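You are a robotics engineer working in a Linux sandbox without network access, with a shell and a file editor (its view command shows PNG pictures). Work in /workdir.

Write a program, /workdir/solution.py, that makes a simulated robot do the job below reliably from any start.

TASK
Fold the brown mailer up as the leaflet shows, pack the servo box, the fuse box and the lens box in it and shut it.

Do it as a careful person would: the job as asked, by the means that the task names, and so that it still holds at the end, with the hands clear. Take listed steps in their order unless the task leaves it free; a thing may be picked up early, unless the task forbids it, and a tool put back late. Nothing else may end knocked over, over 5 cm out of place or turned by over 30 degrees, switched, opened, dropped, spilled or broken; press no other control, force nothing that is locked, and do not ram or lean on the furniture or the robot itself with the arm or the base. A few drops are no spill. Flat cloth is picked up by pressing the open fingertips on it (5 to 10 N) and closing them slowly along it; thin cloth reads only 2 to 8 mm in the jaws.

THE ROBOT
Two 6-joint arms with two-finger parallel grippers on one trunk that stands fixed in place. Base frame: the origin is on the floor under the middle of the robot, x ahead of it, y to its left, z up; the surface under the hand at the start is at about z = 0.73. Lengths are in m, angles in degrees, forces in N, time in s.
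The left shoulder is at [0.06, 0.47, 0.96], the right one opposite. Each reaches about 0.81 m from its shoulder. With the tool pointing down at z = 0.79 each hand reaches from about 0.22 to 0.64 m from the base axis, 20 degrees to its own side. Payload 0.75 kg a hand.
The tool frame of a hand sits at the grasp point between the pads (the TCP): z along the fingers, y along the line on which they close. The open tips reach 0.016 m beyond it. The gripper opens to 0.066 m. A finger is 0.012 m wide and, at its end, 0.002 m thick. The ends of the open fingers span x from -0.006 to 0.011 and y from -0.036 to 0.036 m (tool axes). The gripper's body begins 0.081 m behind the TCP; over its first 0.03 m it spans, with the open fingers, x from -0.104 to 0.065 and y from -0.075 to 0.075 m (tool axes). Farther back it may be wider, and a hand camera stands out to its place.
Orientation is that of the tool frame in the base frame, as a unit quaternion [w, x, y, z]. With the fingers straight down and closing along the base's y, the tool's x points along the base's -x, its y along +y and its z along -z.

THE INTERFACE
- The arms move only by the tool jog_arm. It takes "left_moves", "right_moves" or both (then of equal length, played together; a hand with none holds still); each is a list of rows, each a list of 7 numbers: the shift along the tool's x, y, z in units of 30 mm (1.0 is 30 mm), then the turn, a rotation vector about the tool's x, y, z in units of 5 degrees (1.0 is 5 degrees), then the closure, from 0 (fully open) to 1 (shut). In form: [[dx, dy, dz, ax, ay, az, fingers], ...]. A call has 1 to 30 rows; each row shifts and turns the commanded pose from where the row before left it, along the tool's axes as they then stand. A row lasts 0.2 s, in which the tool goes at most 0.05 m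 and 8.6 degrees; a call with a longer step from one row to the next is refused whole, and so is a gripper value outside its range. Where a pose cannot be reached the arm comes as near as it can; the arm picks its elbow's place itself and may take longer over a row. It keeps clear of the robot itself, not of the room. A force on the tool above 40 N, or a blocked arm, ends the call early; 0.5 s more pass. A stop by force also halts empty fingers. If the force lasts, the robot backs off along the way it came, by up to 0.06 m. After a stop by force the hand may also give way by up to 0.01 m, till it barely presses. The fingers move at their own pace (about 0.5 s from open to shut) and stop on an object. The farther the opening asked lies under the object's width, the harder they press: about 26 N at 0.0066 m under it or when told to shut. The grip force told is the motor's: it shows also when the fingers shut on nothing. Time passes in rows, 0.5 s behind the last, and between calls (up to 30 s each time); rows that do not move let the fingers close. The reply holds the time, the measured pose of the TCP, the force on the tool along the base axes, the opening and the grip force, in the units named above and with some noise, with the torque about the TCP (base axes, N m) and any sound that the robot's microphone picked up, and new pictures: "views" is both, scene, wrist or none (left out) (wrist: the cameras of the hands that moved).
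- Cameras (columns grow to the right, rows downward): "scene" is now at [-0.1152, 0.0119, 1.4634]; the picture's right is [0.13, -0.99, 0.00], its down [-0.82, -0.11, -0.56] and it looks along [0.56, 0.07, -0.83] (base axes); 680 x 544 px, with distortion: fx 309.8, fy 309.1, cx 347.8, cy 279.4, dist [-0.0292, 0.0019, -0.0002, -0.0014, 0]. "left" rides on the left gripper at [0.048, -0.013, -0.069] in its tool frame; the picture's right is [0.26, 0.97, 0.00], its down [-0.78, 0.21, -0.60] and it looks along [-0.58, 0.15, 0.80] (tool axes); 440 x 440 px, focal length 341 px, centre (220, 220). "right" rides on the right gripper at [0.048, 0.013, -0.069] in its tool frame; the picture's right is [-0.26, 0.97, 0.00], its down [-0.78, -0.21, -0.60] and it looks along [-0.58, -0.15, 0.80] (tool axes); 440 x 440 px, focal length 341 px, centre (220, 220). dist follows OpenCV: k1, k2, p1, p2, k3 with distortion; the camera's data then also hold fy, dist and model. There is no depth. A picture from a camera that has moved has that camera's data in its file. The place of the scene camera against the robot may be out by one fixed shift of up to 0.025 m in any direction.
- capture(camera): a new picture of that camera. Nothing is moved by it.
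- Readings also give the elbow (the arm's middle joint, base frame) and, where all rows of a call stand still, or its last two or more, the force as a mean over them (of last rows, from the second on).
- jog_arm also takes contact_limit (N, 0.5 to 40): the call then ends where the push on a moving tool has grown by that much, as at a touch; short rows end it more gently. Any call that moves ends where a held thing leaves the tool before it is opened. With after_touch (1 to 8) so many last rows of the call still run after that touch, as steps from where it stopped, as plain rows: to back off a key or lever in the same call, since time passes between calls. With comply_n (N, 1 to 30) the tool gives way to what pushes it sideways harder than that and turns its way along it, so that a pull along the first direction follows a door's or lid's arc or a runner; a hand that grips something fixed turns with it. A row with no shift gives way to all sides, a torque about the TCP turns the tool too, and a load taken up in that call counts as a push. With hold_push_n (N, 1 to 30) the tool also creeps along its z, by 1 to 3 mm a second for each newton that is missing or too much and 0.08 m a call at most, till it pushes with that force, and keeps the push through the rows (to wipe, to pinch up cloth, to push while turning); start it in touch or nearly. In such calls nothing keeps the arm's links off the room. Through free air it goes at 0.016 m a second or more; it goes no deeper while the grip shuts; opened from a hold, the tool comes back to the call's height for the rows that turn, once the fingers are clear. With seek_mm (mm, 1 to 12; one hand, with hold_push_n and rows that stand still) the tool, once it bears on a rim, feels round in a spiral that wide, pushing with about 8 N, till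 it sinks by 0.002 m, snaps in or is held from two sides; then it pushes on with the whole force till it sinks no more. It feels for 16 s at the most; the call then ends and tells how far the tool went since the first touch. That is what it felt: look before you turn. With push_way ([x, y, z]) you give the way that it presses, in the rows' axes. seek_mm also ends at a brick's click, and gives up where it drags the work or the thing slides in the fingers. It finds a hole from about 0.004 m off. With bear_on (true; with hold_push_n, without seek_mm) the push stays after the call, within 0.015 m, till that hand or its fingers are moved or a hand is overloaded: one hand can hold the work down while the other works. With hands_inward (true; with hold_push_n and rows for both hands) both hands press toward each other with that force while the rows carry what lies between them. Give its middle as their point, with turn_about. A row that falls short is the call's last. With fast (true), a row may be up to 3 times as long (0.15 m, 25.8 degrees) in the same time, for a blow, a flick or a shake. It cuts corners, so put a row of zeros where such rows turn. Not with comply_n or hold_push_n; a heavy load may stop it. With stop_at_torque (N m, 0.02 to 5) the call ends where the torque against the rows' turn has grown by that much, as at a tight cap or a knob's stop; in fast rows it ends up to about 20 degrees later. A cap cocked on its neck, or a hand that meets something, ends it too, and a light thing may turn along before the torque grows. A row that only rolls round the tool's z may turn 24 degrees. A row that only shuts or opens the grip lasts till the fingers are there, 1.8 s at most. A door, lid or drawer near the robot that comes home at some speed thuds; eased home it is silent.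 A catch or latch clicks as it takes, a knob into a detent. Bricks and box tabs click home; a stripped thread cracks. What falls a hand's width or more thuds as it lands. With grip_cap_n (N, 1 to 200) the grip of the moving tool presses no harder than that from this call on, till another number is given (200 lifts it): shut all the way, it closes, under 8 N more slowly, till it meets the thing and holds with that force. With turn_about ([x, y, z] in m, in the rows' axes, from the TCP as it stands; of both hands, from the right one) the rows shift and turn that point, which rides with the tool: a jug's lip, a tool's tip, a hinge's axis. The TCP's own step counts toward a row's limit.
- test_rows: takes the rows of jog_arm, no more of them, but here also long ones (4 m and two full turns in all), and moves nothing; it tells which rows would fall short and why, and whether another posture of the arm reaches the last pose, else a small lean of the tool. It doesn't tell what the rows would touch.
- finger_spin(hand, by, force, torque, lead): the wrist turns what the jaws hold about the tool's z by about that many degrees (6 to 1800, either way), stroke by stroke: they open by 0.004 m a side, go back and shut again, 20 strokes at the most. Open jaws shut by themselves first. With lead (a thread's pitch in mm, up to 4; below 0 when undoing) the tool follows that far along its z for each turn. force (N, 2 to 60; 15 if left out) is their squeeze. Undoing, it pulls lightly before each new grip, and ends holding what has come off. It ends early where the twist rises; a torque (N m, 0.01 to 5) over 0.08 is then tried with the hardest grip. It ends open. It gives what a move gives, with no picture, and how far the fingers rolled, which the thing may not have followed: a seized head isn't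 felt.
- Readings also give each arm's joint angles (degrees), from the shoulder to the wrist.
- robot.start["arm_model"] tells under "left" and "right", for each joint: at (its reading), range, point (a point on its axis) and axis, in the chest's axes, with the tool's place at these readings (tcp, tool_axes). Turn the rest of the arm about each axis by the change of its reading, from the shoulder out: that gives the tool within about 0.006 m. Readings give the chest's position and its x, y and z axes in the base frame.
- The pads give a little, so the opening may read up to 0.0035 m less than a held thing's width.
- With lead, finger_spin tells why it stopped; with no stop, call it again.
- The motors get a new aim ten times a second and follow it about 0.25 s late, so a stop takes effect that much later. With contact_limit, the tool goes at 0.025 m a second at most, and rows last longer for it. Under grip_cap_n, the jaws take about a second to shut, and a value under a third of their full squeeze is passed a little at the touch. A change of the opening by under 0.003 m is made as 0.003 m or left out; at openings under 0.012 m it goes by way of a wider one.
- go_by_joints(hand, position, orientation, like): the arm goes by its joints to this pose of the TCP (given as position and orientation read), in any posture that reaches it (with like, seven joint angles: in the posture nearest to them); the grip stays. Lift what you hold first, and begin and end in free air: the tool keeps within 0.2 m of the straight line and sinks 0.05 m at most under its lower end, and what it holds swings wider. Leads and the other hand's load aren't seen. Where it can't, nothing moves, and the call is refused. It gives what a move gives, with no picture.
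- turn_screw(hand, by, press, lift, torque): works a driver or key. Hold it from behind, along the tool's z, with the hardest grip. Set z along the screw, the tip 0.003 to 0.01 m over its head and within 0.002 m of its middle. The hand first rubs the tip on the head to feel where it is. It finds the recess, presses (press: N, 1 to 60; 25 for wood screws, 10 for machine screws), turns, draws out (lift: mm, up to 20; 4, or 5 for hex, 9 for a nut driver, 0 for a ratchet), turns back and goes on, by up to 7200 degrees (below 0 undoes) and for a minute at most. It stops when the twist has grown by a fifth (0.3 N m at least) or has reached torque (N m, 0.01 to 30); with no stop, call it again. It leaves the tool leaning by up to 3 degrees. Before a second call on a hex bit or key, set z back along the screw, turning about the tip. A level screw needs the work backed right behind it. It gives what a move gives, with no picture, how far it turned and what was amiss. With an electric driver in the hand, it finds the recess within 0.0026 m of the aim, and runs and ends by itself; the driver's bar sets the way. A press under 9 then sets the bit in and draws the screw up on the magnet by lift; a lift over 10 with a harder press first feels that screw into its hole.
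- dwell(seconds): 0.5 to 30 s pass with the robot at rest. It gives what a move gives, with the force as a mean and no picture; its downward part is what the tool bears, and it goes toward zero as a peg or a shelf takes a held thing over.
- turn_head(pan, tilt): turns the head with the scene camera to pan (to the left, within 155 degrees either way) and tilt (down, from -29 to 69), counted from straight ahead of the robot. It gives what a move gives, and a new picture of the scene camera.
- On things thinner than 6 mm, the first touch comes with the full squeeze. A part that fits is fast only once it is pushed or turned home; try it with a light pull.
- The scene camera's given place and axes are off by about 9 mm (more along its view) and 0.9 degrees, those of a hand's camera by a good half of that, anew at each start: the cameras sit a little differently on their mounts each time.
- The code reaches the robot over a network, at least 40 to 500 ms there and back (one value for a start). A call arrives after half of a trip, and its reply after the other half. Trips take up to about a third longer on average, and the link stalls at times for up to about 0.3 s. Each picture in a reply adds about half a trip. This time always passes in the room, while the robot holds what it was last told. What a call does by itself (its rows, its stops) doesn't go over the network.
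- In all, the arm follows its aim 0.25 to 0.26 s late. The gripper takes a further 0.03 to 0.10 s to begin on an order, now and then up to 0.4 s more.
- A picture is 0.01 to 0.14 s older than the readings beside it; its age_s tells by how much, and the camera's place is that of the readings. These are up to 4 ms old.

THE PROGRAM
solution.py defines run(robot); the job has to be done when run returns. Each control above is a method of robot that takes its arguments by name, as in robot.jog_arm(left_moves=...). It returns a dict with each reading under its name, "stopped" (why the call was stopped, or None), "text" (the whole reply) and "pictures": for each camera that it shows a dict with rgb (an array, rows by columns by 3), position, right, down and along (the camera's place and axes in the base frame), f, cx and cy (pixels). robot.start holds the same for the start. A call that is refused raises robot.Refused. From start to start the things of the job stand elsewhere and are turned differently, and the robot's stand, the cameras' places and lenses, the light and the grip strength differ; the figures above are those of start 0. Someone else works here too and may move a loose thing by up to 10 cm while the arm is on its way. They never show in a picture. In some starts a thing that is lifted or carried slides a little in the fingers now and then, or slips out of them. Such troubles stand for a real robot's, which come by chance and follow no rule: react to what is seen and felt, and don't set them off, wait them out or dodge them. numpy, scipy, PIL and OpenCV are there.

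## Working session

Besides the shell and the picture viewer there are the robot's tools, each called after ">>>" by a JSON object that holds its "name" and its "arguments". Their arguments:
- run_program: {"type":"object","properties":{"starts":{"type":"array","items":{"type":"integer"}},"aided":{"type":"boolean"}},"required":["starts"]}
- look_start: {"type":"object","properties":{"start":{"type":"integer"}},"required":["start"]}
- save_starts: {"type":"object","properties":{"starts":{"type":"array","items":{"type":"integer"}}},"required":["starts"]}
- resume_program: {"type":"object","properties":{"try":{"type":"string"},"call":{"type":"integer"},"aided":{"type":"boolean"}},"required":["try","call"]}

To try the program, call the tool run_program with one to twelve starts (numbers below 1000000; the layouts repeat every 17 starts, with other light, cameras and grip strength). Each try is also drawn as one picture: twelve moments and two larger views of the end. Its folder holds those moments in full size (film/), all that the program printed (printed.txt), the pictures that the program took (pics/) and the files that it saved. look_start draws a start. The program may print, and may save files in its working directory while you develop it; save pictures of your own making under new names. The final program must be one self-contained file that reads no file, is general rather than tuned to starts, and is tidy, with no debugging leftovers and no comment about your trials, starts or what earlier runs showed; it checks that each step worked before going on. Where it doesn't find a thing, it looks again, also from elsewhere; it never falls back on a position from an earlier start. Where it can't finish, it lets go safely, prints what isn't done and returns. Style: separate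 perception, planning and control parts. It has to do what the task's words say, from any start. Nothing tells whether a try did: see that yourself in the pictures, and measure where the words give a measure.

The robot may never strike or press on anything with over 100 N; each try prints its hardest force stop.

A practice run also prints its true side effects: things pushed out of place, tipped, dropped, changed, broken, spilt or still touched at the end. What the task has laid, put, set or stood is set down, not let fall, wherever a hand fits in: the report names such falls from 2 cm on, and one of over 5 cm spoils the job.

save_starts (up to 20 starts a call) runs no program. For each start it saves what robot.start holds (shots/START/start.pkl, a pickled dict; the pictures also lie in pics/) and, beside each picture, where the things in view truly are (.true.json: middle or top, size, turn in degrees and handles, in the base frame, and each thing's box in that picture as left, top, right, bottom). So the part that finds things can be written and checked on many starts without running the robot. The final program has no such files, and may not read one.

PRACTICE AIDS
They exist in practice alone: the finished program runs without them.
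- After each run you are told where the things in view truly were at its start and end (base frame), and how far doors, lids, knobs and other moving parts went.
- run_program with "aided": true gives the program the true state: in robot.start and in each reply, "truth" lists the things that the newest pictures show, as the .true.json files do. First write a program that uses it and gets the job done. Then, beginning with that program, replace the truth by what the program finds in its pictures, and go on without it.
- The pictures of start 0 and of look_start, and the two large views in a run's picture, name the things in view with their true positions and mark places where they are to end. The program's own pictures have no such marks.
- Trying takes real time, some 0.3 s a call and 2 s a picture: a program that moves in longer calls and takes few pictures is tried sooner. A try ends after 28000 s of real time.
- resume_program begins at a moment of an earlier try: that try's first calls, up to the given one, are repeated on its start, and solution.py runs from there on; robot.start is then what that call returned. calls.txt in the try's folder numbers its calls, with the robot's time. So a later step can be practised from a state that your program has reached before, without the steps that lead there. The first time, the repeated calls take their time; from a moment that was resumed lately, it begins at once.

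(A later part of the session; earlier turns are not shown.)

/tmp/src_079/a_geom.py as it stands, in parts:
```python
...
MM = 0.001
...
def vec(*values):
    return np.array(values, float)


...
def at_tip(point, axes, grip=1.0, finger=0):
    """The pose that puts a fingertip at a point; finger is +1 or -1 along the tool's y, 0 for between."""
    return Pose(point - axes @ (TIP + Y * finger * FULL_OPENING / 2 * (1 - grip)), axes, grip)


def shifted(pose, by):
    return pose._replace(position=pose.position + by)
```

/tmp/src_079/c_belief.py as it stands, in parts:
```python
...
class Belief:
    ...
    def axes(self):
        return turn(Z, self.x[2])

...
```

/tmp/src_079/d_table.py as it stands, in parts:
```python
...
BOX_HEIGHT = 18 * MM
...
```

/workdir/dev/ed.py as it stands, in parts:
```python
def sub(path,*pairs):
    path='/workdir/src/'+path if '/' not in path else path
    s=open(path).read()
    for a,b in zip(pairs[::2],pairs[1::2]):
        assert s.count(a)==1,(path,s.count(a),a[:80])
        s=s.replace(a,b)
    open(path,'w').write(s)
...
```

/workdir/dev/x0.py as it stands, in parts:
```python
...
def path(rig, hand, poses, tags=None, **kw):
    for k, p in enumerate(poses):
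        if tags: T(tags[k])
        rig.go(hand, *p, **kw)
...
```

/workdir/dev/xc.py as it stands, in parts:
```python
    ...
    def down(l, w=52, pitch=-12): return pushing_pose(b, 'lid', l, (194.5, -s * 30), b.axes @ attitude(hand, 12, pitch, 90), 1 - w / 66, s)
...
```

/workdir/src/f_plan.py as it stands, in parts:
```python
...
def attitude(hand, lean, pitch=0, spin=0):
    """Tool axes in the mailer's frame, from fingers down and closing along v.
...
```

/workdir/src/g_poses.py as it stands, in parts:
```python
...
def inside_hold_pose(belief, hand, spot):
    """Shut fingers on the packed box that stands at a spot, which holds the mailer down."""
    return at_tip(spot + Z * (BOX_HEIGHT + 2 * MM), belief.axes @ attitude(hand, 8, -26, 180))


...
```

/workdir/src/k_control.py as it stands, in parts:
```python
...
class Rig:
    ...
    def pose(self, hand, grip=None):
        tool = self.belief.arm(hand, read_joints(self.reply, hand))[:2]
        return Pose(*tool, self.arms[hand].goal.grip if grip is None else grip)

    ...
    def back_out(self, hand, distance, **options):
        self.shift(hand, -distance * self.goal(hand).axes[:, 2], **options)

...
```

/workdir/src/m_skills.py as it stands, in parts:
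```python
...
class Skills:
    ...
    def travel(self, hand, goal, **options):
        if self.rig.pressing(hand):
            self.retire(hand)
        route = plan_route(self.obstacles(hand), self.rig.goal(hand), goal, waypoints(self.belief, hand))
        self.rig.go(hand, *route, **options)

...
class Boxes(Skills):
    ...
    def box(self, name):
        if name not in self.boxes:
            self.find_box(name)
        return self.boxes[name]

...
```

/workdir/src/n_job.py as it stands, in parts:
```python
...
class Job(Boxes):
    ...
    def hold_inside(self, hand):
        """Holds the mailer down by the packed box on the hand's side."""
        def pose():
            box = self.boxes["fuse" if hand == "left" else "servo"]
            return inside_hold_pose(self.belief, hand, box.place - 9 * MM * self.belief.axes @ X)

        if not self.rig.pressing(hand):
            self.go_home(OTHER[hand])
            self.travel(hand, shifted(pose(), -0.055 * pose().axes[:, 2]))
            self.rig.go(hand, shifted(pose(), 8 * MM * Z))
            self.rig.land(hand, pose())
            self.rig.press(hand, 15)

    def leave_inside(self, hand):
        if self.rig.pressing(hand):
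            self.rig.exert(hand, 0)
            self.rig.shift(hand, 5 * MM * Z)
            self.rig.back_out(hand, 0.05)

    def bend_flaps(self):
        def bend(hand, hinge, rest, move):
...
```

```bash
cd /workdir && cat src/g_poses.py src/f_plan.py dev/hook.py
```

```text
def pushing_pose(belief, hinge, angle, spot, axes, grip=1.0, finger=0, panel=None, folds=None):
    """The pose whose fingers hold a hinge at an angle by bearing on a panel's outer face.

    The fingertip is near `spot` (flat u, v in mm); where the finger's flank would meet the panel first,
    the hand stands back by that much.
    """
    panel = panel or hinge
    rotation, shift = belief.frames({**(folds or {}), hinge: angle})[panel]
    pose = at_tip(rotation @ vec(*spot, 0) * MM + shift, axes, grip, finger)
    flat = (finger_cloud(pose, finger) - shift) @ rotation
    intrusion = flat[beside_panel(panel, flat) < 1.5 * MM, 2].max(initial=0)
    return pose._replace(position=pose.position - intrusion * rotation[:, 2])


def inner_normal(belief, panel, folds):
    return belief.frames(folds)[panel][0][:, 2]


def anchor_pose(belief, hand):
    """Both open fingers on a flat side wall, which keeps the blank from sliding and from turning."""
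    u = np.clip(282 - belief.x[0] / MM, 0, 20)
    return at_tip(belief.point(u, SIDE[hand] * 153, 5), belief.axes @ attitude(hand, 32, 0, -90), 0.0)


TowHold = namedtuple("TowHold", "panel u v angles")


def towing_pose(belief, hand, hold):
    """The fingertips together on a flat panel; the hand's attitude does not follow the mailer's."""
    return at_tip(belief.point(hold.u, SIDE[hand] * hold.v, 5), attitude(hand, *hold.angles), 0.94)


def towed(pose, start, end):
    """Where a hand goes when the spot under its fingertips goes with the mailer from one place to another."""
    spot = (pose.position + pose.axes @ TIP - vec(*start[:2], 0)) * (1, 1, 0)
    return shifted(pose, vec(*(end - start)[:2], 0) + turn(Z, end[2] - start[2]) @ spot - spot)


Nip = namedtuple("Nip", "panel spot finger tilt roll gap push squeeze")
NIP_LEVEL = -2.7  # the roll at which one finger stands on the card and the other on the table


def nip_for(hand, part):
    """How a hand creases up a flat panel; `finger` is the one that stands on the card."""
    s = SIDE[hand]
    return {"inner": Nip(hand + " inner", (0, 216 * s), -s, 0, 42, 5, 15, 6),
            "wing": Nip(hand + " wing", (184, 132.4 * s), -s, -28, 33, 8, 15, 6),
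            "front": Nip("front", (-115.7, -35 * s), s, -25, 40, 3.5, 19, 12)}[part]


def nip_axes(outward, nip, roll):
    closing = -nip.finger * outward
    upright = np.array([np.cross(closing, -Z), closing, -Z]).T
    return rot(np.cross(outward, Z), roll) @ rot(closing, nip.tilt) @ upright


def tilt_rise(nip):
    """How much higher the middle of a tilted fingertip is than its lower corner."""
    return 5.75 * MM * abs(np.sin(np.radians(nip.tilt)))


def nip_pose(belief, nip, roll, opening=FULL_OPENING):
    """One finger stands on the card behind a hinge, the other at the panel's edge; a roll lifts that edge."""
    outward = belief.axes @ PANELS[nip.panel].outward
    foot = belief.point(*nip.spot, 3.3) - (FULL_OPENING - nip.gap * MM) * outward
    rise = tilt_rise(nip) + 2.5 * MM * np.sin(np.radians(roll))
    return at_tip(foot + Z * rise, nip_axes(outward, nip, roll), grip_for(opening / MM), nip.finger)


def curl_pose(belief, nip, start, angle):
    """The outer finger of the nip, turning the front wall over from the angle `start`."""
    inward = belief.axes @ X
    roll, tilt, under = (np.interp(angle, (55, 90), ends)
                         for ends in ((0, -12), (nip.tilt, -18), (59 * np.sin(np.radians(start)) - 4, 21)))
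    downward, nip = rot(belief.axes @ Y, max(angle, 84 + roll)) @ inward, nip._replace(tilt=tilt)
    point = belief.point(*nip.spot, 0, "front", {"front": angle}) + under * MM * downward
    grip = np.interp(angle, (min(start, 70), 80), (0, 0.5))
    return at_tip(point + Z * tilt_rise(nip), nip_axes(-inward, nip, roll), grip, -nip.finger)


def scoop_pose(belief, hand, v):
    """The hand leaning over, its lower finger on the table, to slide under a wing."""
    s = SIDE[hand]
    return at_tip(belief.point(184, s * v, 4.5), belief.axes @ attitude(hand, 52), 0.0, s)


def wing_hold_pose(belief, hand, back, grip=1.0):
    """The hand holding a wing while the back wall, and the lid with it, stand at an angle."""
    s, wing, along = SIDE[hand], hand + " wing", scoop_pose(belief, hand, 0).axes[:, 2]
    closing = -unit(np.cross(along, belief.axes @ rot(-Y, back) @ X))
    folds = {"back": back, wing: np.degrees(np.arctan(np.tan(np.radians(36)) * np.cos(np.radians(back))))}
    axes = np.array([np.cross(closing, along), closing, along]).T
    pose = at_tip(belief.point(184, s * 110, 1.5, wing, folds), axes, grip, s)
    hinge = belief.point(184, s * 82, 1.5, wing, folds), belief.frames(folds)[wing][0] @ PANELS[wing].axis
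    return swung(pose, *hinge, np.interp(back, (50, 100), (0, -12)))


def back_push_pose(belief, hand, angle):
    return pushing_pose(belief, "back", angle, (235, SIDE[hand] * 55), belief.axes @ attitude(hand, 45), panel="tuck")


def ear_push_pose(belief, hand, wall, angle):
    """Shut fingers turning an ear in; that first draws its wall upright, and then pushes it back out."""
    share, dragged = angle / 150, np.interp(angle, (0, 40, 90, 150), (belief.fold(wall), 90, 90, 68))
    if wall == "front":
        u, angles = -77, (45 - 5 * share, 3 + 10 * share, -25)
    else:
        u, angles = 85, (53 - 10 * share, -1 - 32 * share, 40)
    axes = belief.axes @ attitude(hand, *angles)
    return pushing_pose(belief, f"{hand} {wall} ear", angle, (u, SIDE[hand] * 128), axes, folds={wall: dragged})


UPRIGHT = 88  # the angle of front and back wall at which a side wall rolls freely over their ears


def front_hold_pose(belief, hand, grip):
    """The jaws astride the upright front wall."""
    point = belief.point(-100, SIDE[hand] * 42, 1.5, "front", {"front": UPRIGHT})
    return at_tip(point, belief.axes @ attitude(hand, 25, 1, -90), grip)


WALL_KEYS = (  # outer, top and inner fold; the finger's reach past the inner hinge; lean, pitch, spin; opening; u; push
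    (0, 0, 20, 52, 44, 0, 90, 40, 0, 0),
    (0, 3, 36, 49, 44, 0, 90, 40, 0, 1),
    (0, 3, 36, 24, 44, 0, 90, 40, 0, 1),
    (16, 8, 36, 23, 48, 0, 90, 40, 0, 2),
    (45, 8, 40, 27, 34, -8, 125, 37, 4, 2),
    (90, 8, 42, 32, 16, -22, 175, 34, 8, 2),
    (68, 2, 30, 6, 18, -22, 175, 34, 8, 0),
    (90, 6, 34, 6, 14, -24, 180, 34, 8, 3),
    (91, 40, 40, 6, 8, -24, 180, 34, 8, 9),
    (91, 68, 40, 7, 3, -24, 180, 34, 8, 7),
    (91, 88, 42, 9, 0, -24, 180, 34, 8, 4),
    (90, 94, 48, 27, 0, -24, 180, 38, 8, 2),
    (90, 96, 60, 52, 0, -24, 180, 38, 8, 1))
WALL_UPRIGHT, WALL_ROLLED = 7, len(WALL_KEYS) - 1


def wall_hinges(hand):
    return [f"{hand} {part}" for part in ("outer", "top", "inner")]


def wall_pose(belief, hand, keys):
    """The finger that lifts a side wall and rolls it over its ears, and the force that it needs."""
    *angles, reach, lean, pitch, spin, opening, u, push = keys
    folds, inner, s = dict(zip(wall_hinges(hand), angles)), hand + " inner", SIDE[hand]
    axes = belief.axes @ attitude(hand, lean, pitch, spin)
    pose = pushing_pose(belief, inner, folds[inner], (u, s * (159 + reach)), axes, grip_for(opening), s, folds=folds)
    return off_table(pose, 3 * MM), push * inner_normal(belief, inner, folds)


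def over_wall_pose(belief, hand, u, v, z, opening):
    return at_tip(belief.point(u, SIDE[hand] * v, z), belief.axes @ attitude(hand, 0, -24, 180), grip_for(opening))


def wall_pinch_pose(belief, hand, opening):
    """The jaws round a rolled side wall at this opening, the outer finger at the outer wall."""
    return over_wall_pose(belief, hand, 8, 94.5 - opening / 2, 12, opening)


def inside_hold_pose(belief, hand, spot):
    """Shut fingers on the packed box that stands at a spot, which holds the mailer down."""
    return at_tip(spot + Z * (BOX_HEIGHT + 2 * MM), belief.axes @ attitude(hand, 8, -26, 180))


def wall_hold_pose(belief, hand):
    """One finger on top of a side wall, the hand leaning out of the lid's way."""
    s = SIDE[hand]
    return at_tip(belief.point(0, s * 89.5, 62.3), belief.axes @ attitude(hand, 55), 0.55, -s)


def tuck_hold_pose(belief, hand, angle, grip=1.0):
    point = belief.point(256, SIDE[hand] * 58, 1.5, "tuck", {"tuck": angle})
    return at_tip(point, belief.axes @ attitude(hand, 72, -angle, -90), grip)


def wing_pose(belief, hand, angle):
    """One finger behind the lid, the other folding a wing toward it."""
    s, opening = SIDE[hand], np.interp(angle, (0, 100, 120, 140, 160, 175), (52, 48, 41, 30, 19, 9))
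    axes = belief.axes @ attitude(hand, 70, 0, -90)
    return pushing_pose(belief, hand + " wing", angle, (172, s * 120), axes, grip_for(opening), s)


def crease_pose(belief, hand, lid, tuck):
    """The fingers on the root of the tuck, drawing the lid forward."""
    share = np.clip((lid + tuck - 60) / 116, 0, 1)
    axes = belief.axes @ attitude(hand, 35 - 28 * share, -5 - 44 * share)
    return pushing_pose(belief, "tuck", tuck, (238.5, -SIDE[hand] * 30), axes, 0.94, folds={"lid": lid})


def straddle_pose(belief, hand, lid, tuck, reach=31):
    """One finger on the tuck and one on the lid, astride their crease."""
    s, opening = SIDE[hand], 2 * reach * np.cos(np.radians(tuck / 2)) + 3.3
    axes = belief.axes @ attitude(hand, 12, 90 - lid - tuck / 2, 90)
    return pushing_pose(belief, "tuck", tuck, (225.5 + reach, -s * 30), axes, grip_for(opening), -s, folds={"lid": lid})


def lid_press_pose(belief, hand, lid, opening=52, pitch=-12):
    s, axes = SIDE[hand], belief.axes @ attitude(hand, 12, pitch, 90)
    return pushing_pose(belief, "lid", lid, (194.5, -s * 30), axes, grip_for(opening), s)

# ----------------------------------------------------------------------------
# Planning
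# ----------------------------------------------------------------------------

def attitude(hand, lean, pitch=0, spin=0):
    """Tool axes in the mailer's frame, from fingers down and closing along v.

    The hand leans toward its own side and pitches toward the lid; a spin of 90 degrees
    turns its camera toward its own side.
    """
    s = SIDE[hand]
    return rot(Y, pitch) @ rot(X, -s * lean) @ rot(Z, -s * spin) @ DOWN


def home(hand):
    """Where a hand waits, out of the scene camera's way."""
    return Pose(vec(0.27, SIDE[hand] * 0.40, 0.96), DOWN, 0.0)


def above(pose, back=0.06):
    return shifted(pose, -back * pose.axes[:, 2] + Z * 0.02)


def swung(pose, pivot, axis, degrees):
    rotation = rot(axis, degrees)
    return Pose(pivot + rotation @ (pose.position - pivot), rotation @ pose.axes, pose.grip)


def off_table(pose, height=4 * MM):
    return shifted(pose, Z * max(0, TABLE + height - finger_cloud(pose)[:, 2].min()))


def between_keys(keys, at):
    """A row between those of a table of key values; `at` counts rows."""
    return [np.interp(at, range(len(keys)), column) for column in np.transpose(keys)]


def finger_cloud(pose, finger=0):
    plus, minus = both_fingers(FINGER_POINTS, FULL_OPENING * (1 - pose.grip))
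    return pose.position + {1: plus, -1: minus, 0: np.vstack([plus, minus])}[finger] @ pose.axes.T


def body_cloud(pose):
    return pose.position + BODY_POINTS @ pose.axes.T


def distance_map(outline):
    """Distance (m) from an outline on a millimetre grid, with the grid's corner."""
    corner = outline[:, :2].min(0) - 40 * MM
    cells = (outline[:, 1::-1] - corner[::-1]) / MM
    outside = np.ones(tuple(np.ceil(cells.max(0)[::-1]).astype(int) + 41), np.uint8)
    cv2.fillPoly(outside, [np.round(cells).astype(np.int32)], 0)
    return cv2.distanceTransform(outside, cv2.DIST_L2, 5) * MM, corner


PANEL_DISTANCE = {name: distance_map(panel.outline) for name, panel in PANELS.items()}


def beside_panel(name, flat):
    """How far points in flat coordinates lie beside a panel's outline (40 mm at most)."""
    distance, corner = PANEL_DISTANCE[name]
    cells = np.clip(np.round((flat[:, :2] - corner) / MM).astype(int), 0, np.array(distance.shape) - 1)
    return distance[cells[:, 0], cells[:, 1]]


def panel_gap(frames, name, points):
    flat = (points - frames[name][1]) @ frames[name][0]
    return np.hypot(beside_panel(name, flat), flat[:, 2] - CARD / 2).min() - CARD / 2


JOINT_RANGE = np.radians([(-170, 170), (-100, 68), (22, 160), (-165, 165), (8, 122), (-170, 170)])
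CLEARANCE = 14 * MM
LEAFLET_SLOPE = 0.2


def reachable_joints(hand, pose):
    q = upright_joints(hand, pose.position, pose.axes)
    return q if q is not None and np.all((q > JOINT_RANGE[:, 0]) & (q < JOINT_RANGE[:, 1])) else None


def arm_cloud(hand, joints, grip):
    """Points on the fingers, the hand and the forearm."""
    position, axes, pivots, directions = chain(hand, joints)
    pose = Pose(position, axes, grip)
    ring = 35 * MM * np.array([directions[2], -directions[2], *(s * np.cross(*directions[2:4]) for s in (1, -1))])
    forearm = (np.linspace(pivots[2], pivots[3], 16)[:, None] + ring).reshape(-1, 3)
    return np.vstack([finger_cloud(pose)[::4], body_cloud(pose), forearm])


def box_cloud(box):
    length, width, height = BOX_SIZE[box.name] / MM
    corners = box_corners((-length / 2, -width / 2, 0), (length / 2, width / 2, height))
    return box.place + surface_points(corners, 5 * MM) @ rot(Z, box.yaw).T


def room_gap(bay, points):
    """How far points stay from the robot's plate, the leaflets and the things in the next bay.

    The bay's clearings are places where a box was seen, so that nothing else stands there.
    """
    x, y, height = (points - Z * TABLE).T

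    def corner(beside, over):
        return np.hypot(np.maximum(beside, 0), np.maximum(over, 0)).min()

    to_leaflet, to_line = bay.far + LEAFLET_SLOPE * height - x, bay.left - y
    for place in bay.clearings:
        to_line[np.hypot(x - place[0], y - place[1]) < 0.08] = 0.1
    return min(corner(x - PLATE_FRONT, height + TABLE - PLATE_TOP) - 8 * MM, to_leaflet.min(),
               corner(to_leaflet - 0.06, to_line + 0.01),
               corner(to_line + 0.035, height - 0.075), corner(to_line + 0.13, height - 0.11))


def panel_outlines(frames):
    return {name: PANELS[name].outline @ rotation.T + shift for name, (rotation, shift) in frames.items()}


class Obstacles:
    """What a hand keeps clear of: the mailer, the bay's bounds, and `others`, points on boxes and the other arm.

    `load` holds points on what the hand carries, in the tool's frame.
    """

    def __init__(self, hand, frames, bay, others, load=()):
        self.hand, self.frames, self.bay = hand, frames, bay
        self.raised = [name for name, outline in panel_outlines(frames).items() if outline[:, 2].max() > TABLE + 6 * MM]
        self.others, self.load = cKDTree(np.reshape(others, (-1, 3))), np.reshape(load, (-1, 3))

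    def gap(self, joints, grip, table=True):
        position, axes = chain(self.hand, joints)[:2]
        points = np.vstack([arm_cloud(self.hand, joints, grip), position + self.load @ axes.T])
        return min(points[:, 2].min() - TABLE - CARD if table else np.inf, room_gap(self.bay, points),
                   self.others.query(points[::2], distance_upper_bound=0.06)[0].min(),
< truncated lines 337-340 >
...zero where the arm cannot reach it."""
        joints = reachable_joints(self.hand, pose)
        return -1.0 if joints is None else self.gap(joints, pose.grip, table)


def joint_line(start, end, step=np.radians(6)):
    return np.linspace(start, end, 2 + int(np.abs(end - start).max() / step))[1:]


def waypoints(belief, hand):
    """Places beside, before and over the mailer through which a hand may travel."""
    places = ((-10, 230, 190), (-60, 230, 120), (-50, 130, 130), (-40, 40, 130), (-60, 330, 200), (100, 260, 200),
              (130, 260, 90))
    return [belief.point(u, SIDE[hand] * v, z) for u, v, z in places] + [home(hand).position]


def plan_route(obstacles, start, goal, places):
    """Poses that lead from one pose to another through free air, by way of some of the given places."""
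    hand = obstacles.hand
    ends = [upright_joints(hand, pose.position, pose.axes) for pose in (start, goal)]
    if ends[0] is None or ends[1] is None:
        raise NoWay(f"the {hand} arm cannot reach {np.round(goal.position, 3)}")
    stops = [shifted(pose, Z * lift) for pose in (start, goal) for lift in (0.025, 0.06, 0.12)]
    stops += [shifted(pose, -0.04 * pose.axes[:, 2]) for pose in (start, goal)]
    stops += [Pose(place, axes, goal.grip) for place in places for axes in (start.axes, goal.axes, DOWN)]
    nodes = ends + [q for q in (reachable_joints(hand, stop) for stop in stops) if q is not None]
    grip = min(start.grip, goal.grip)
    gaps = [min(obstacles.gap(q, grip), 1.5 * CLEARANCE) for q in nodes]
    places = [chain(hand, q)[0] for q in nodes]

    def cost(a, b):
        return 0.05 + np.linalg.norm(places[a] - places[b]) + 0.08 * np.abs(nodes[a] - nodes[b]).max()

    def free(a, b):
        line = joint_line(nodes[a], nodes[b], np.radians(2))
        slack = 0.5 * MM * np.arange(len(line)) - MM
        needed = np.minimum(CLEARANCE, np.minimum(gaps[a] + slack, gaps[b] + slack[::-1]))
        return all(obstacles.gap(q, grip) >= need for q, need in zip(line[:-1], needed))

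    queue, done = [(0.0, 0.0, [0])], {k for k in range(2, len(nodes)) if gaps[k] < CLEARANCE}
    while queue:
        _, spent, route = heapq.heappop(queue)
        last = route[-1]
        if last in done or (len(route) > 1 and not free(route[-2], last)):
            continue
        if last == 1:
            return [Pose(*chain(hand, q)[:2], goal.grip)
                    for a, b in zip(route, route[1:]) for q in joint_line(nodes[a], nodes[b])]
        done.add(last)
        for k in set(range(len(nodes))) - done:
            heapq.heappush(queue, (spent + cost(last, k) + cost(k, 1), spent + cost(last, k), route + [k]))
    raise NoWay(f"no free way for the {hand} hand")


CALIBRATION_VIEWS = (  # lean, pitch, spin, the point looked at (u, v), distance
    (15, 20, 0, (120, 30), 0.3), (35, 0, -20, (130, 60), 0.2), (5, 0, 40, (40, 70), 0.26),
    (0, 0, 90, (60, 40), 0.3), (5, -15, 150, (30, 100), 0.24), (0, -20, 100, (140, 90), 0.18))
WORKING_VIEWS = (
    (25, 0, -90, (60, 60), 0.22), (50, 0, 0, (40, 90), 0.18), (45, 0, 90, (40, 130), 0.17),
    (5, -24, 180, (20, 70), 0.17))


def camera_pose(hand, target, distance, axes):
    """The pose from which a hand's camera looks straight at a target."""
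    s = SIDE[hand]
    return Pose(target - axes @ (vec(48, -13 * s, -69) * MM + distance * vec(-0.58, 0.15 * s, 0.80)), axes, 0.0)


def vantage_near(obstacles, target, distance, lean, pitch, spin, room=0.04):
    """A free pose for looking at a target, with an attitude as near as may be to the given one, or None."""
    changes = sorted(itertools.product(range(-20, 50, 10), range(-30, 31, 10)), key=lambda change: np.hypot(*change))
    poses = (camera_pose(obstacles.hand, target, distance, attitude(obstacles.hand, lean + a, pitch + b, spin))
             for a, b in changes)
    return next((pose for pose in poses if obstacles.room_at(pose) > room), None)


def best_vantages(belief, obstacles, view, hinges):
    """Free poses for the camera of `view`, first those that would tell most about some hinges and the mailer's place."""
    hand = view.name
    target = np.mean([belief.point(*PANELS[name].outline.mean(0) / MM, name) for name in hinges], 0)
    weights = np.zeros(len(belief.x))
    weights[POSE], weights[[FOLD[name] for name in hinges]] = (10, 10, 1), 1
    rated = []
    for *angles, distance in itertools.product((0, 25, 50), (-25, 0, 25), (-90, 0, 90, 170), (0.17, 0.26)):
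        pose = camera_pose(hand, target, distance, belief.axes @ attitude(hand, *angles))
        if obstacles.room_at(pose) > 0.03:
            joints = reachable_joints(hand, pose) - belief.x[ZEROS[hand]]
            imagined = view.imagined({**view.joints, hand: joints}, {**view.opening, hand: FULL_OPENING})
            effort = 1 + 0.08 * np.abs(joints - view.joints[hand]).max()
            rated.append((effort * spreads_after(belief, imagined) @ weights, pose))
    return [pose for _, pose in sorted(rated, key=lambda item: item[0])]

import pickle, base64, zlib, sys, time as _time, traceback
np.set_printoptions(precision=1, suppress=True, linewidth=200)
LOG = open('log.txt', 'w')
_print = print
def print(*a):
    LOG.write(' '.join(str(x) for x in a) + '\n'); LOG.flush()
def fmt(v, n=0): return ','.join(f'{x:.{n}f}' for x in v)
TRUE_NAME = {'front': 'front wall', 'back': 'back wall', 'lid': 'lid', 'tuck': 'tuck flap'}
for _s in SIDE:
    TRUE_NAME.update({_s + ' front ear': _s + ' front ear', _s + ' back ear': _s + ' back ear', _s + ' wing': _s + ' lid wing',
                      _s + ' outer': _s + ' outer wall', _s + ' top': _s + ' wall top', _s + ' inner': _s + ' inner wall'})
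def short(n): return ''.join(w[0] for w in n.split())
class Dev:
    calls = 0; truth = {}; seen = set(); derived = set(); log = []; step = 0; job = None
def absorb(r):
    Dev.seen = set(); Dev.derived = set()
    for t in r.get('truth', []):
        n = t['name'].replace('brown mailer ', ''); Dev.truth[n] = t; Dev.seen.add(n)
    m = Dev.truth.get('brown mailer')
    for w, sign in (('front', -1), ('back', 1)):
        ears = [Dev.truth[f'{s} {w} ear'] for s in SIDE if f'{s} {w} ear' in Dev.seen]
        if m and ears and w + ' wall' not in Dev.seen and Dev.truth.get(w + ' wall', {}).get('now', 0) > 30:
            a = np.mean([vec(*e['axis']) * np.sign(e['axis'][2]) for e in ears], 0); u = rot(Z, m['yaw'] + 90) @ X
            Dev.truth[w + ' wall'] = dict(Dev.truth[w + ' wall'], now=round(float(np.degrees(np.arctan2(a[2], sign * a @ u))), 1)); Dev.derived.add(w + ' wall')
def true_folds(seen=False): return {n: Dev.truth[t]['now'] for n, t in TRUE_NAME.items() if t in Dev.truth and (not seen or t in Dev.seen | Dev.derived)}
def true_text():
    m = Dev.truth.get('brown mailer')
    if not m: return ''
    return f"M{fmt(1000*vec(*m['centre'][:2]))},{wrap(m['yaw']+90, 360):.0f}" + (f",t{m['tilt']:.0f} " if m['tilt'] > 0.9 else ' ') + ' '.join(f"{short(n)}={a:.0f}" for n, a in true_folds(True).items() if abs(a) > 1.9)
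SKIP = {'call', 'play', 'follow', 'move', 'go', 'view', 'act', '<lambda>', 'ensure', 'reach_fold', '<listcomp>', 'run', '<module>', 'logged_look', 'checked_ensure', 'logged_move', 'shift', 'command_by_joints', 'main', 'logged_sight'}
def tag():
    names, f = [], sys._getframe(1)
    while f:
        if f.f_code.co_filename == tag.__code__.co_filename and f.f_code.co_name not in SKIP: names.append(f.f_code.co_name)
        f = f.f_back
    return '/'.join(names[::-1][1:][-3:])
_call = Rig.call
def call(self, name, **kw):
    r = _call(self, name, **kw); Dev.calls += 1; absorb(r)
    hands = [h for h in SIDE if h + '_moves' in kw]
    Dev.log.append(dict(n=Dev.calls, name=name, reply={k: (v if k != 'pictures' else {c: {a: b for a, b in p.items() if a != 'rgb'} for c, p in v.items()}) for k, v in r.items() if k not in ('truth',)}, truth=dict(Dev.truth), seen=set(Dev.seen), x=self.belief.x.copy(), cov=self.belief.cov.copy() if name == 'capture' else None,
                        arms={h: (self.arms[h].joints.copy(), self.arms[h].slack.copy(), self.arms[h].push.copy()) for h in hands}, tag=tag()))
    extra = [l[:110] for l in r['text'].split('\n') if not l.startswith(('time', 'left_', 'right_', 'chest', 'head pan', 'left joints allow', 'right joints allow')) and 'stops so far' not in l]
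    if name == 'capture': Dev.pictures.append((kw['camera'], true_folds(True))); return r
    out = f"#{Dev.calls} {tag()}"
    for h in hands:
        out += f" {h[0]}:{fmt(1000*self.belief.axes.T@(self.tip(h)-self.belief.origin))} e{fmt(1000*self.lag(h))} F{fmt(r[h+'_contact_force'])} w{1000*self.opening(h):.1f}/{r[h+'_finger_force']:.0f}"
    print(out, '|', true_text(), *(['!!'] + extra if extra and name == 'jog_arm' else []))
    return r
Rig.call = call
Dev.pictures = []
def true_pose(b):
    m = Dev.truth['brown mailer']; src = [vec(0, 0)]; dst = [vec(*m['centre'][:2])]
    piv = {'front': (-56.5, 0), 'back': (56.5, 0), 'left outer': (0, 93), 'right outer': (0, -93)}
    for n, p in piv.items():
        if TRUE_NAME[n] in Dev.seen: src.append(vec(*p) * MM); dst.append(vec(*Dev.truth[TRUE_NAME[n]]['pivot'][:2]))
    src, dst = np.array(src), np.array(dst); a, c = src - src.mean(0), dst - dst.mean(0); y0 = np.radians(m['yaw'] + 90)
    yaw = np.arctan2((a[:, 0] * c[:, 1] - a[:, 1] * c[:, 0]).sum() + 0.004 * np.sin(y0), (a * c).sum() + 0.004 * np.cos(y0))
    return vec(*(dst.mean(0) - turn(Z, yaw)[:2, :2] @ src.mean(0)), yaw)
_look = Skills.look
def logged_look(self, *hands, **kw):
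    Dev.pictures = []; t = _time.process_time(); o = _look(self, *hands, **kw); b = self.belief
    seen = {}
    for _, folds in Dev.pictures: seen.update(folds)
    text = ''
    if 'brown mailer' in Dev.truth:
        d = b.x[POSE] - true_pose(b); text = f"dP{fmt(1000*d[:2],1)},{np.degrees(wrap(d[2])):.1f} "
    for n in HINGES:
        true = seen.get(n); s = np.degrees(b.spread(FOLD[n]))
        if true is not None and abs(b.fold(n) - true) > 2.5:
            text += f"{short(n)}={b.fold(n):.0f}~{s:.0f}({true:.0f})! "
            if abs(b.fold(n) - true) > max(5, 3 * s):
                text += 'FALSE '
                if CHEAT: b.expect(n, true, 2)
        elif s > 3: text += f"{short(n)}={b.fold(n):.0f}~{s:.0f} "
    print(f"#{Dev.calls} LOOK {tag()} {','.join(hands)} {_time.process_time()-t:.1f}s {text}" + (f"unseen {set(('scene',)+hands)-o.seen} " if len(o.seen) <= len(hands) else '') + (f"missed {[short(m) for m in o.missed]}" if o.missed else ''))
    return o
Skills.look = logged_look
_sight = Boxes.sight_box
def logged_sight(self, hand, name, near):
    ok = _sight(self, hand, name, near); t = next((t for n, t in Dev.truth.items() if n.startswith(name)), None); text = ''
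    if ok: box = self.boxes[name]; text = f"{fmt(1000*box.place[:2])},{box.yaw:.0f}"
    if t: text += f" true {fmt(1000*vec(*t['centre']))},{t['yaw']:.0f}" + (f" tilt {t['tilt']:.0f}" if t.get('tilt', 0) > 1 else '')
    print(f"#{Dev.calls} SIGHT {tag()} {hand} {name} {ok} {text}")
    return ok
Boxes.sight_box = logged_sight
def checkpoint(job, name):
    rig = job.rig
    arms = {h: dict(a.__dict__, goal=tuple(a.goal), command=tuple(a.command)) for h, a in rig.arms.items()}
    views = {c: dict(v.__dict__, rgb=v.rgb.shape, smooth=None) for c, v in job.last_views.items()}
    extra = {k: v for k, v in job.__dict__.items() if k not in ('rig', 'belief', 'bay', 'boxes', 'last_views')}
    pickle.dump(dict(time=rig.reply['time'], calls=Dev.calls, step=Dev.step, truth=Dev.truth, belief=rig.belief.__dict__, arms=arms, clicks=rig.clicks, views=views, extra=extra,
                     bay=job.bay and tuple(job.bay), boxes={n: tuple(b) for n, b in job.boxes.items()}), open(f'state_{Dev.calls}.pkl', 'wb'))
    print(f"== {Dev.calls} t={rig.reply['time']:.0f} {name}", true_text())
class Abort(Exception): pass
Dev.tries = {}; Dev.first = 0; BUDGET = 1100; RETRIES = 2
_ensure = Skills.ensure
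def checked_ensure(self, aim, done, act, *a, **kw):
    def main():
        Dev.tries[aim] = Dev.tries.get(aim, 0) + 1
        checkpoint(self, aim)
        if Dev.calls - Dev.first > BUDGET or (Dev.tries[aim] > RETRIES and not aim.startswith(('move', 'tow', 'fold the back part', 'pack'))): raise Abort(aim)
        act()
    return _ensure(self, aim, done, main, *a, **kw)
Skills.ensure = checked_ensure
def begin(robot):
    job = Job(robot); rig = job.rig
    if STATES and robot.start['time'] > 1:
        s = pickle.loads(zlib.decompress(base64.b64decode(STATES[min(STATES, key=lambda t: abs(t - robot.start['time']))])))
        Dev.calls, Dev.truth, Dev.step, rig.clicks = s['calls'], s['truth'], s['step'], s['clicks']; rig.belief.__dict__.update(s['belief']); job.__dict__.update(s['extra'])
        for h, a in s['arms'].items(): rig.arms[h].__dict__.update(a, goal=Pose(*a['goal']), command=Pose(*a['command']))
        job.bay = s['bay'] and Bay(*s['bay']); job.boxes = {n: Box(*b) for n, b in s['boxes'].items()}
        for c, v in s['views'].items():
            job.last_views[c] = View.__new__(View); job.last_views[c].__dict__.update(v, rgb=np.zeros(v['rgb'], np.uint8))
    absorb(robot.start); Dev.first = Dev.calls
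    return job
def run(robot):
    job = Dev.job = begin(robot); steps = job.steps(); result = 'DONE'
    try:
        for Dev.step in range(Dev.step, min(UPTO, len(steps))):
            checkpoint(job, 'STEP ' + steps[Dev.step][0]); steps[Dev.step][1]()
        Dev.step += 1; checkpoint(job, 'END')
        if UPTO >= len(steps): job.let_go()
    except (Failure, Abort) as failure:
        result = f'STOPPED in {steps[min(Dev.step, len(steps) - 1)][0]}: {failure}'
    except Exception:
        print(traceback.format_exc()); result = 'CRASH'
    print('RESULT', result, f"t={job.rig.reply['time']:.0f} cpu={_time.process_time():.0f}", true_text()); _print(result)
    pickle.dump(Dev.log, open('log.pkl', 'wb'))
_move = Rig.move
def logged_move(self, paths, *a, **kw):
    if self.belief.spread(POSE)[0] < 0.02 and NEAR:
        fr = self.belief.frames(); up = [n for n in PANELS if fr[n][0][2, 2] < 0.95]; low = {}
        fine = subdivide({h: [self.goal(h)] + list(p) for h, p in paths.items()}, 0.02, 10)
        for h, path in fine.items():
            o = OTHER[h]; tree = cKDTree(body_cloud(fine[o][-1] if o in fine else self.goal(o)))
            for p in path:
                B = body_cloud(p); g = {short(n): panel_gap(fr, n, B) for n in up}
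                g['table'] = B[:, 2].min() - TABLE; g['hand'] = tree.query(B[::3], distance_upper_bound=0.03)[0].min()
                g['plate'] = np.hypot(np.maximum(B[:, 0] - 0.18, 0), np.maximum(B[:, 2] - 0.83, 0)).min()
                for k, v in g.items(): low[h[0] + ':' + k] = min(low.get(h[0] + ':' + k, 1), v)
        bad = [f'{k}={1000*v:.0f}' for k, v in low.items() if v < 0.004]
        if bad: print('   near', *bad)
    return _move(self, paths, *a, **kw)
Rig.move = logged_move
NEAR = True
CHEAT = False
```

```bash
cd /workdir && cat dev/ed.py dev/S dev/L dev/mk.py && python3 - <<'E'
import sys; sys.path.insert(0,'dev')
from ed import *
sub('g_poses', '''def inside_hold_pose(belief, hand, spot):
    """Shut fingers on the packed box that stands at a spot, which holds the mailer down."""
    return at_tip(spot + Z * (BOX_HEIGHT + 2 * MM), belief.axes @ attitude(hand, 8, -26, 180))
''', '''def inside_hold_pose(belief, hand, box):
    """Shut fingers on a packed box, which holds the mailer down."""
    spot = box.place + belief.axes @ vec(*{"left": (-6, -10), "right": (8, 8)}[hand], 0) * MM
    return at_tip(spot + Z * (BOX_HEIGHT + 2 * MM), belief.axes @ attitude(hand, 0, -29, 180))
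''')
sub('n_job', '''            box = self.boxes["fuse" if hand == "left" else "servo"]
            return inside_hold_pose(self.belief, hand, box.place - 9 * MM * self.belief.axes @ X)
''', '''            return inside_hold_pose(self.belief, hand, self.boxes["fuse" if hand == "left" else "servo"])
''', '''            self.travel(hand, shifted(pose(), -0.055 * pose().axes[:, 2]))''', '''            self.travel(hand, shifted(pose(), 8 * MM * Z - 0.085 * pose().axes[:, 2]))''',
'''            self.rig.back_out(hand, 0.05)

    def bend_flaps''', '''            self.rig.back_out(hand, 0.085)

    def bend_flaps''')
E
```

```text
def sub(path,*pairs):
    path='/workdir/src/'+path if '/' not in path else path
    s=open(path).read()
    for a,b in zip(pairs[::2],pairs[1::2]):
        assert s.count(a)==1,(path,s.count(a),a[:80])
        s=s.replace(a,b)
    open(path,'w').write(s)
def between(path,start,end,text):
    path='/workdir/src/'+path if '/' not in path else path
    s=open(path).read(); assert s.count(start)==1,(path,s.count(start),start); a=s.index(start); b=s.index(end,a+1) if end else len(s)
    open(path,'w').write(s[:a]+text+s[b:])
#!/bin/bash
# S run...: summary of runs
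for r in "$@"; do d=$(ls -d /workdir/runs/$r* | head -1); echo "--- $(basename $d)"; grep -E '^(==|While|RESULT|Traceback|[A-Za-z]*Error)' $d/log.txt | cut -c1-${W:-170}; done
#!/bin/bash
# L run [from [to [width]]]: log of a run
d=$(ls -d /workdir/runs/$1* | head -1)
awk -v a=${2:-0} -v b=${3:-99999} '/^#/{n=substr($1,2)+0} n>=a && n<=b' $d/log.txt | cut -c1-${4:-200}
#!/usr/bin/env python3
"""mk.py [UPTO [run call]...] [NAME=value...] | final: src (+ hook) -> solution.py"""
import sys,glob,zlib,base64,pickle,py_compile
src=''.join(open(f).read() for f in sorted(glob.glob('/workdir/src/[a-y]_*.py')))
if sys.argv[1:2]==['final']:
    open('/workdir/solution.py','w').write(src); py_compile.compile('/workdir/solution.py',doraise=True); sys.exit()
opts=[a for a in sys.argv[1:] if '=' in a]; args=[a for a in sys.argv[1:] if '=' not in a]
states={}; upto=int(args[0]) if args else 99
for run,n in zip(args[1::2],args[2::2]):
    d=sorted(glob.glob('/workdir/runs/'+run+'*'))[0]; raw=open(f'{d}/state_{n}.pkl','rb').read(); s=pickle.loads(raw)
    t=s.get('time') or next(e for e in pickle.load(open(d+'/log.pkl','rb')) if e['n']==int(n))['reply']['time']
    states[float(t)]=base64.b64encode(zlib.compress(raw)).decode(); print('resume',d.split('/')[-1],'call',s['calls'],'t',t)
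open('/workdir/solution.py','w').write(src+f'\nSTATES={states!r}\nUPTO={upto}\n'+open('/workdir/dev/hook.py').read()+'\n'.join(opts)+'\n')
py_compile.compile('/workdir/solution.py',doraise=True)Traceback (most recent call last):
  File "<stdin>", line 3, in <module>
  File "/workdir/dev/ed.py", line 3, in sub
    s=open(path).read()
      ~~~~^^^^^^
FileNotFoundError: [Errno 2] No such file or directory: '/workdir/src/g_poses'
```

```bash
cd /workdir && grep -n "SLOTS" -A3 src/h_layout.py | head -20; python3 - <<'E'
import sys; sys.path.insert(0,'dev')
from ed import *
sub('g_poses.py', '''def inside_hold_pose(belief, hand, spot):
    """Shut fingers on the packed box that stands at a spot, which holds the mailer down."""
    return at_tip(spot + Z * (BOX_HEIGHT + 2 * MM), belief.axes @ attitude(hand, 8, -26, 180))
''', '''def inside_hold_pose(belief, hand, box):
    """Shut fingers on a packed box, which holds the mailer down."""
    spot = box.place + belief.axes @ vec(*{"left": (-6, -10), "right": (8, 8)}[hand], 0) * MM
    return at_tip(spot + Z * (BOX_HEIGHT + 2 * MM), belief.axes @ attitude(hand, 0, -29, 180))
''')
sub('n_job.py', '''            box = self.boxes["fuse" if hand == "left" else "servo"]
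            return inside_hold_pose(self.belief, hand, box.place - 9 * MM * self.belief.axes @ X)
''', '''            return inside_hold_pose(self.belief, hand, self.boxes["fuse" if hand == "left" else "servo"])
''', '''            self.travel(hand, shifted(pose(), -0.055 * pose().axes[:, 2]))''', '''            self.travel(hand, shifted(pose(), 8 * MM * Z - 0.085 * pose().axes[:, 2]))''',
'''            self.rig.back_out(hand, 0.05)

    def bend_flaps''', '''            self.rig.back_out(hand, 0.085)

    def bend_flaps''')
E
export OMP_NUM_THREADS=1; time python3 dev/dry.py -q 99 0 7 2>&1 | tail -30
```

```text
101:SLOTS = {"servo": (6, -32, 0), "fuse": (26, 25, 90), "lens": (-19, 25, 90)}  # u, v, yaw
102-OPEN_BOX = {"front": 90, "back": 90, **{f"{side} {part}": 90 for side in SIDE
103-                                        for part in ("front ear", "back ear", "outer", "top", "inner")}}
104-
--
123:    u, v, yaw = SLOTS[name]
124-    return Box(name, belief.point(u, v, CARD / MM), np.degrees(belief.x[2]) + yaw)
125-
126-
start 0 [-0.228  0.402  0.655] left
   PARK servo ('right', 0, -12) [ 0.516 -0.097] -> [ 0.538 -0.108] 90
   PARK fuse ('left', 0, 0) [0.496 0.279] -> [0.5   0.292] 0
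   pack servo ('right', 2, 18) [ 0.538 -0.108] -> [ 0.386 -0.015] 0
   pack fuse ('left', 3, 26) [0.5   0.292] -> [0.406 0.042] 90
   pack lens ('left', 1, 0) [0.447 0.362] -> [0.361 0.042] 90
  calls 475 sim 1180s cpu 23s
start 7 [-0.378  0.252  0.655] right
   PARK servo ('right', 0, 0) [ 0.503 -0.252] -> [ 0.525 -0.246] 90
   pack servo ('right', 0, 18) [ 0.525 -0.246] -> [ 0.386 -0.1  ] 0
   pack fuse ('left', 1, 26) [0.31  0.279] -> [ 0.406 -0.043] 90
   pack lens ('left', 1, 0) [0.314 0.212] -> [ 0.361 -0.043] 90
  calls 461 sim 1162s cpu 21s
real	0m44.879s
user	0m44.675s
sys	0m0.096s
```

```bash
cd /workdir && python3 dev/mk.py 99 CHEAT=True && cp -r src /tmp/src_082
```

```text
(no output)
```

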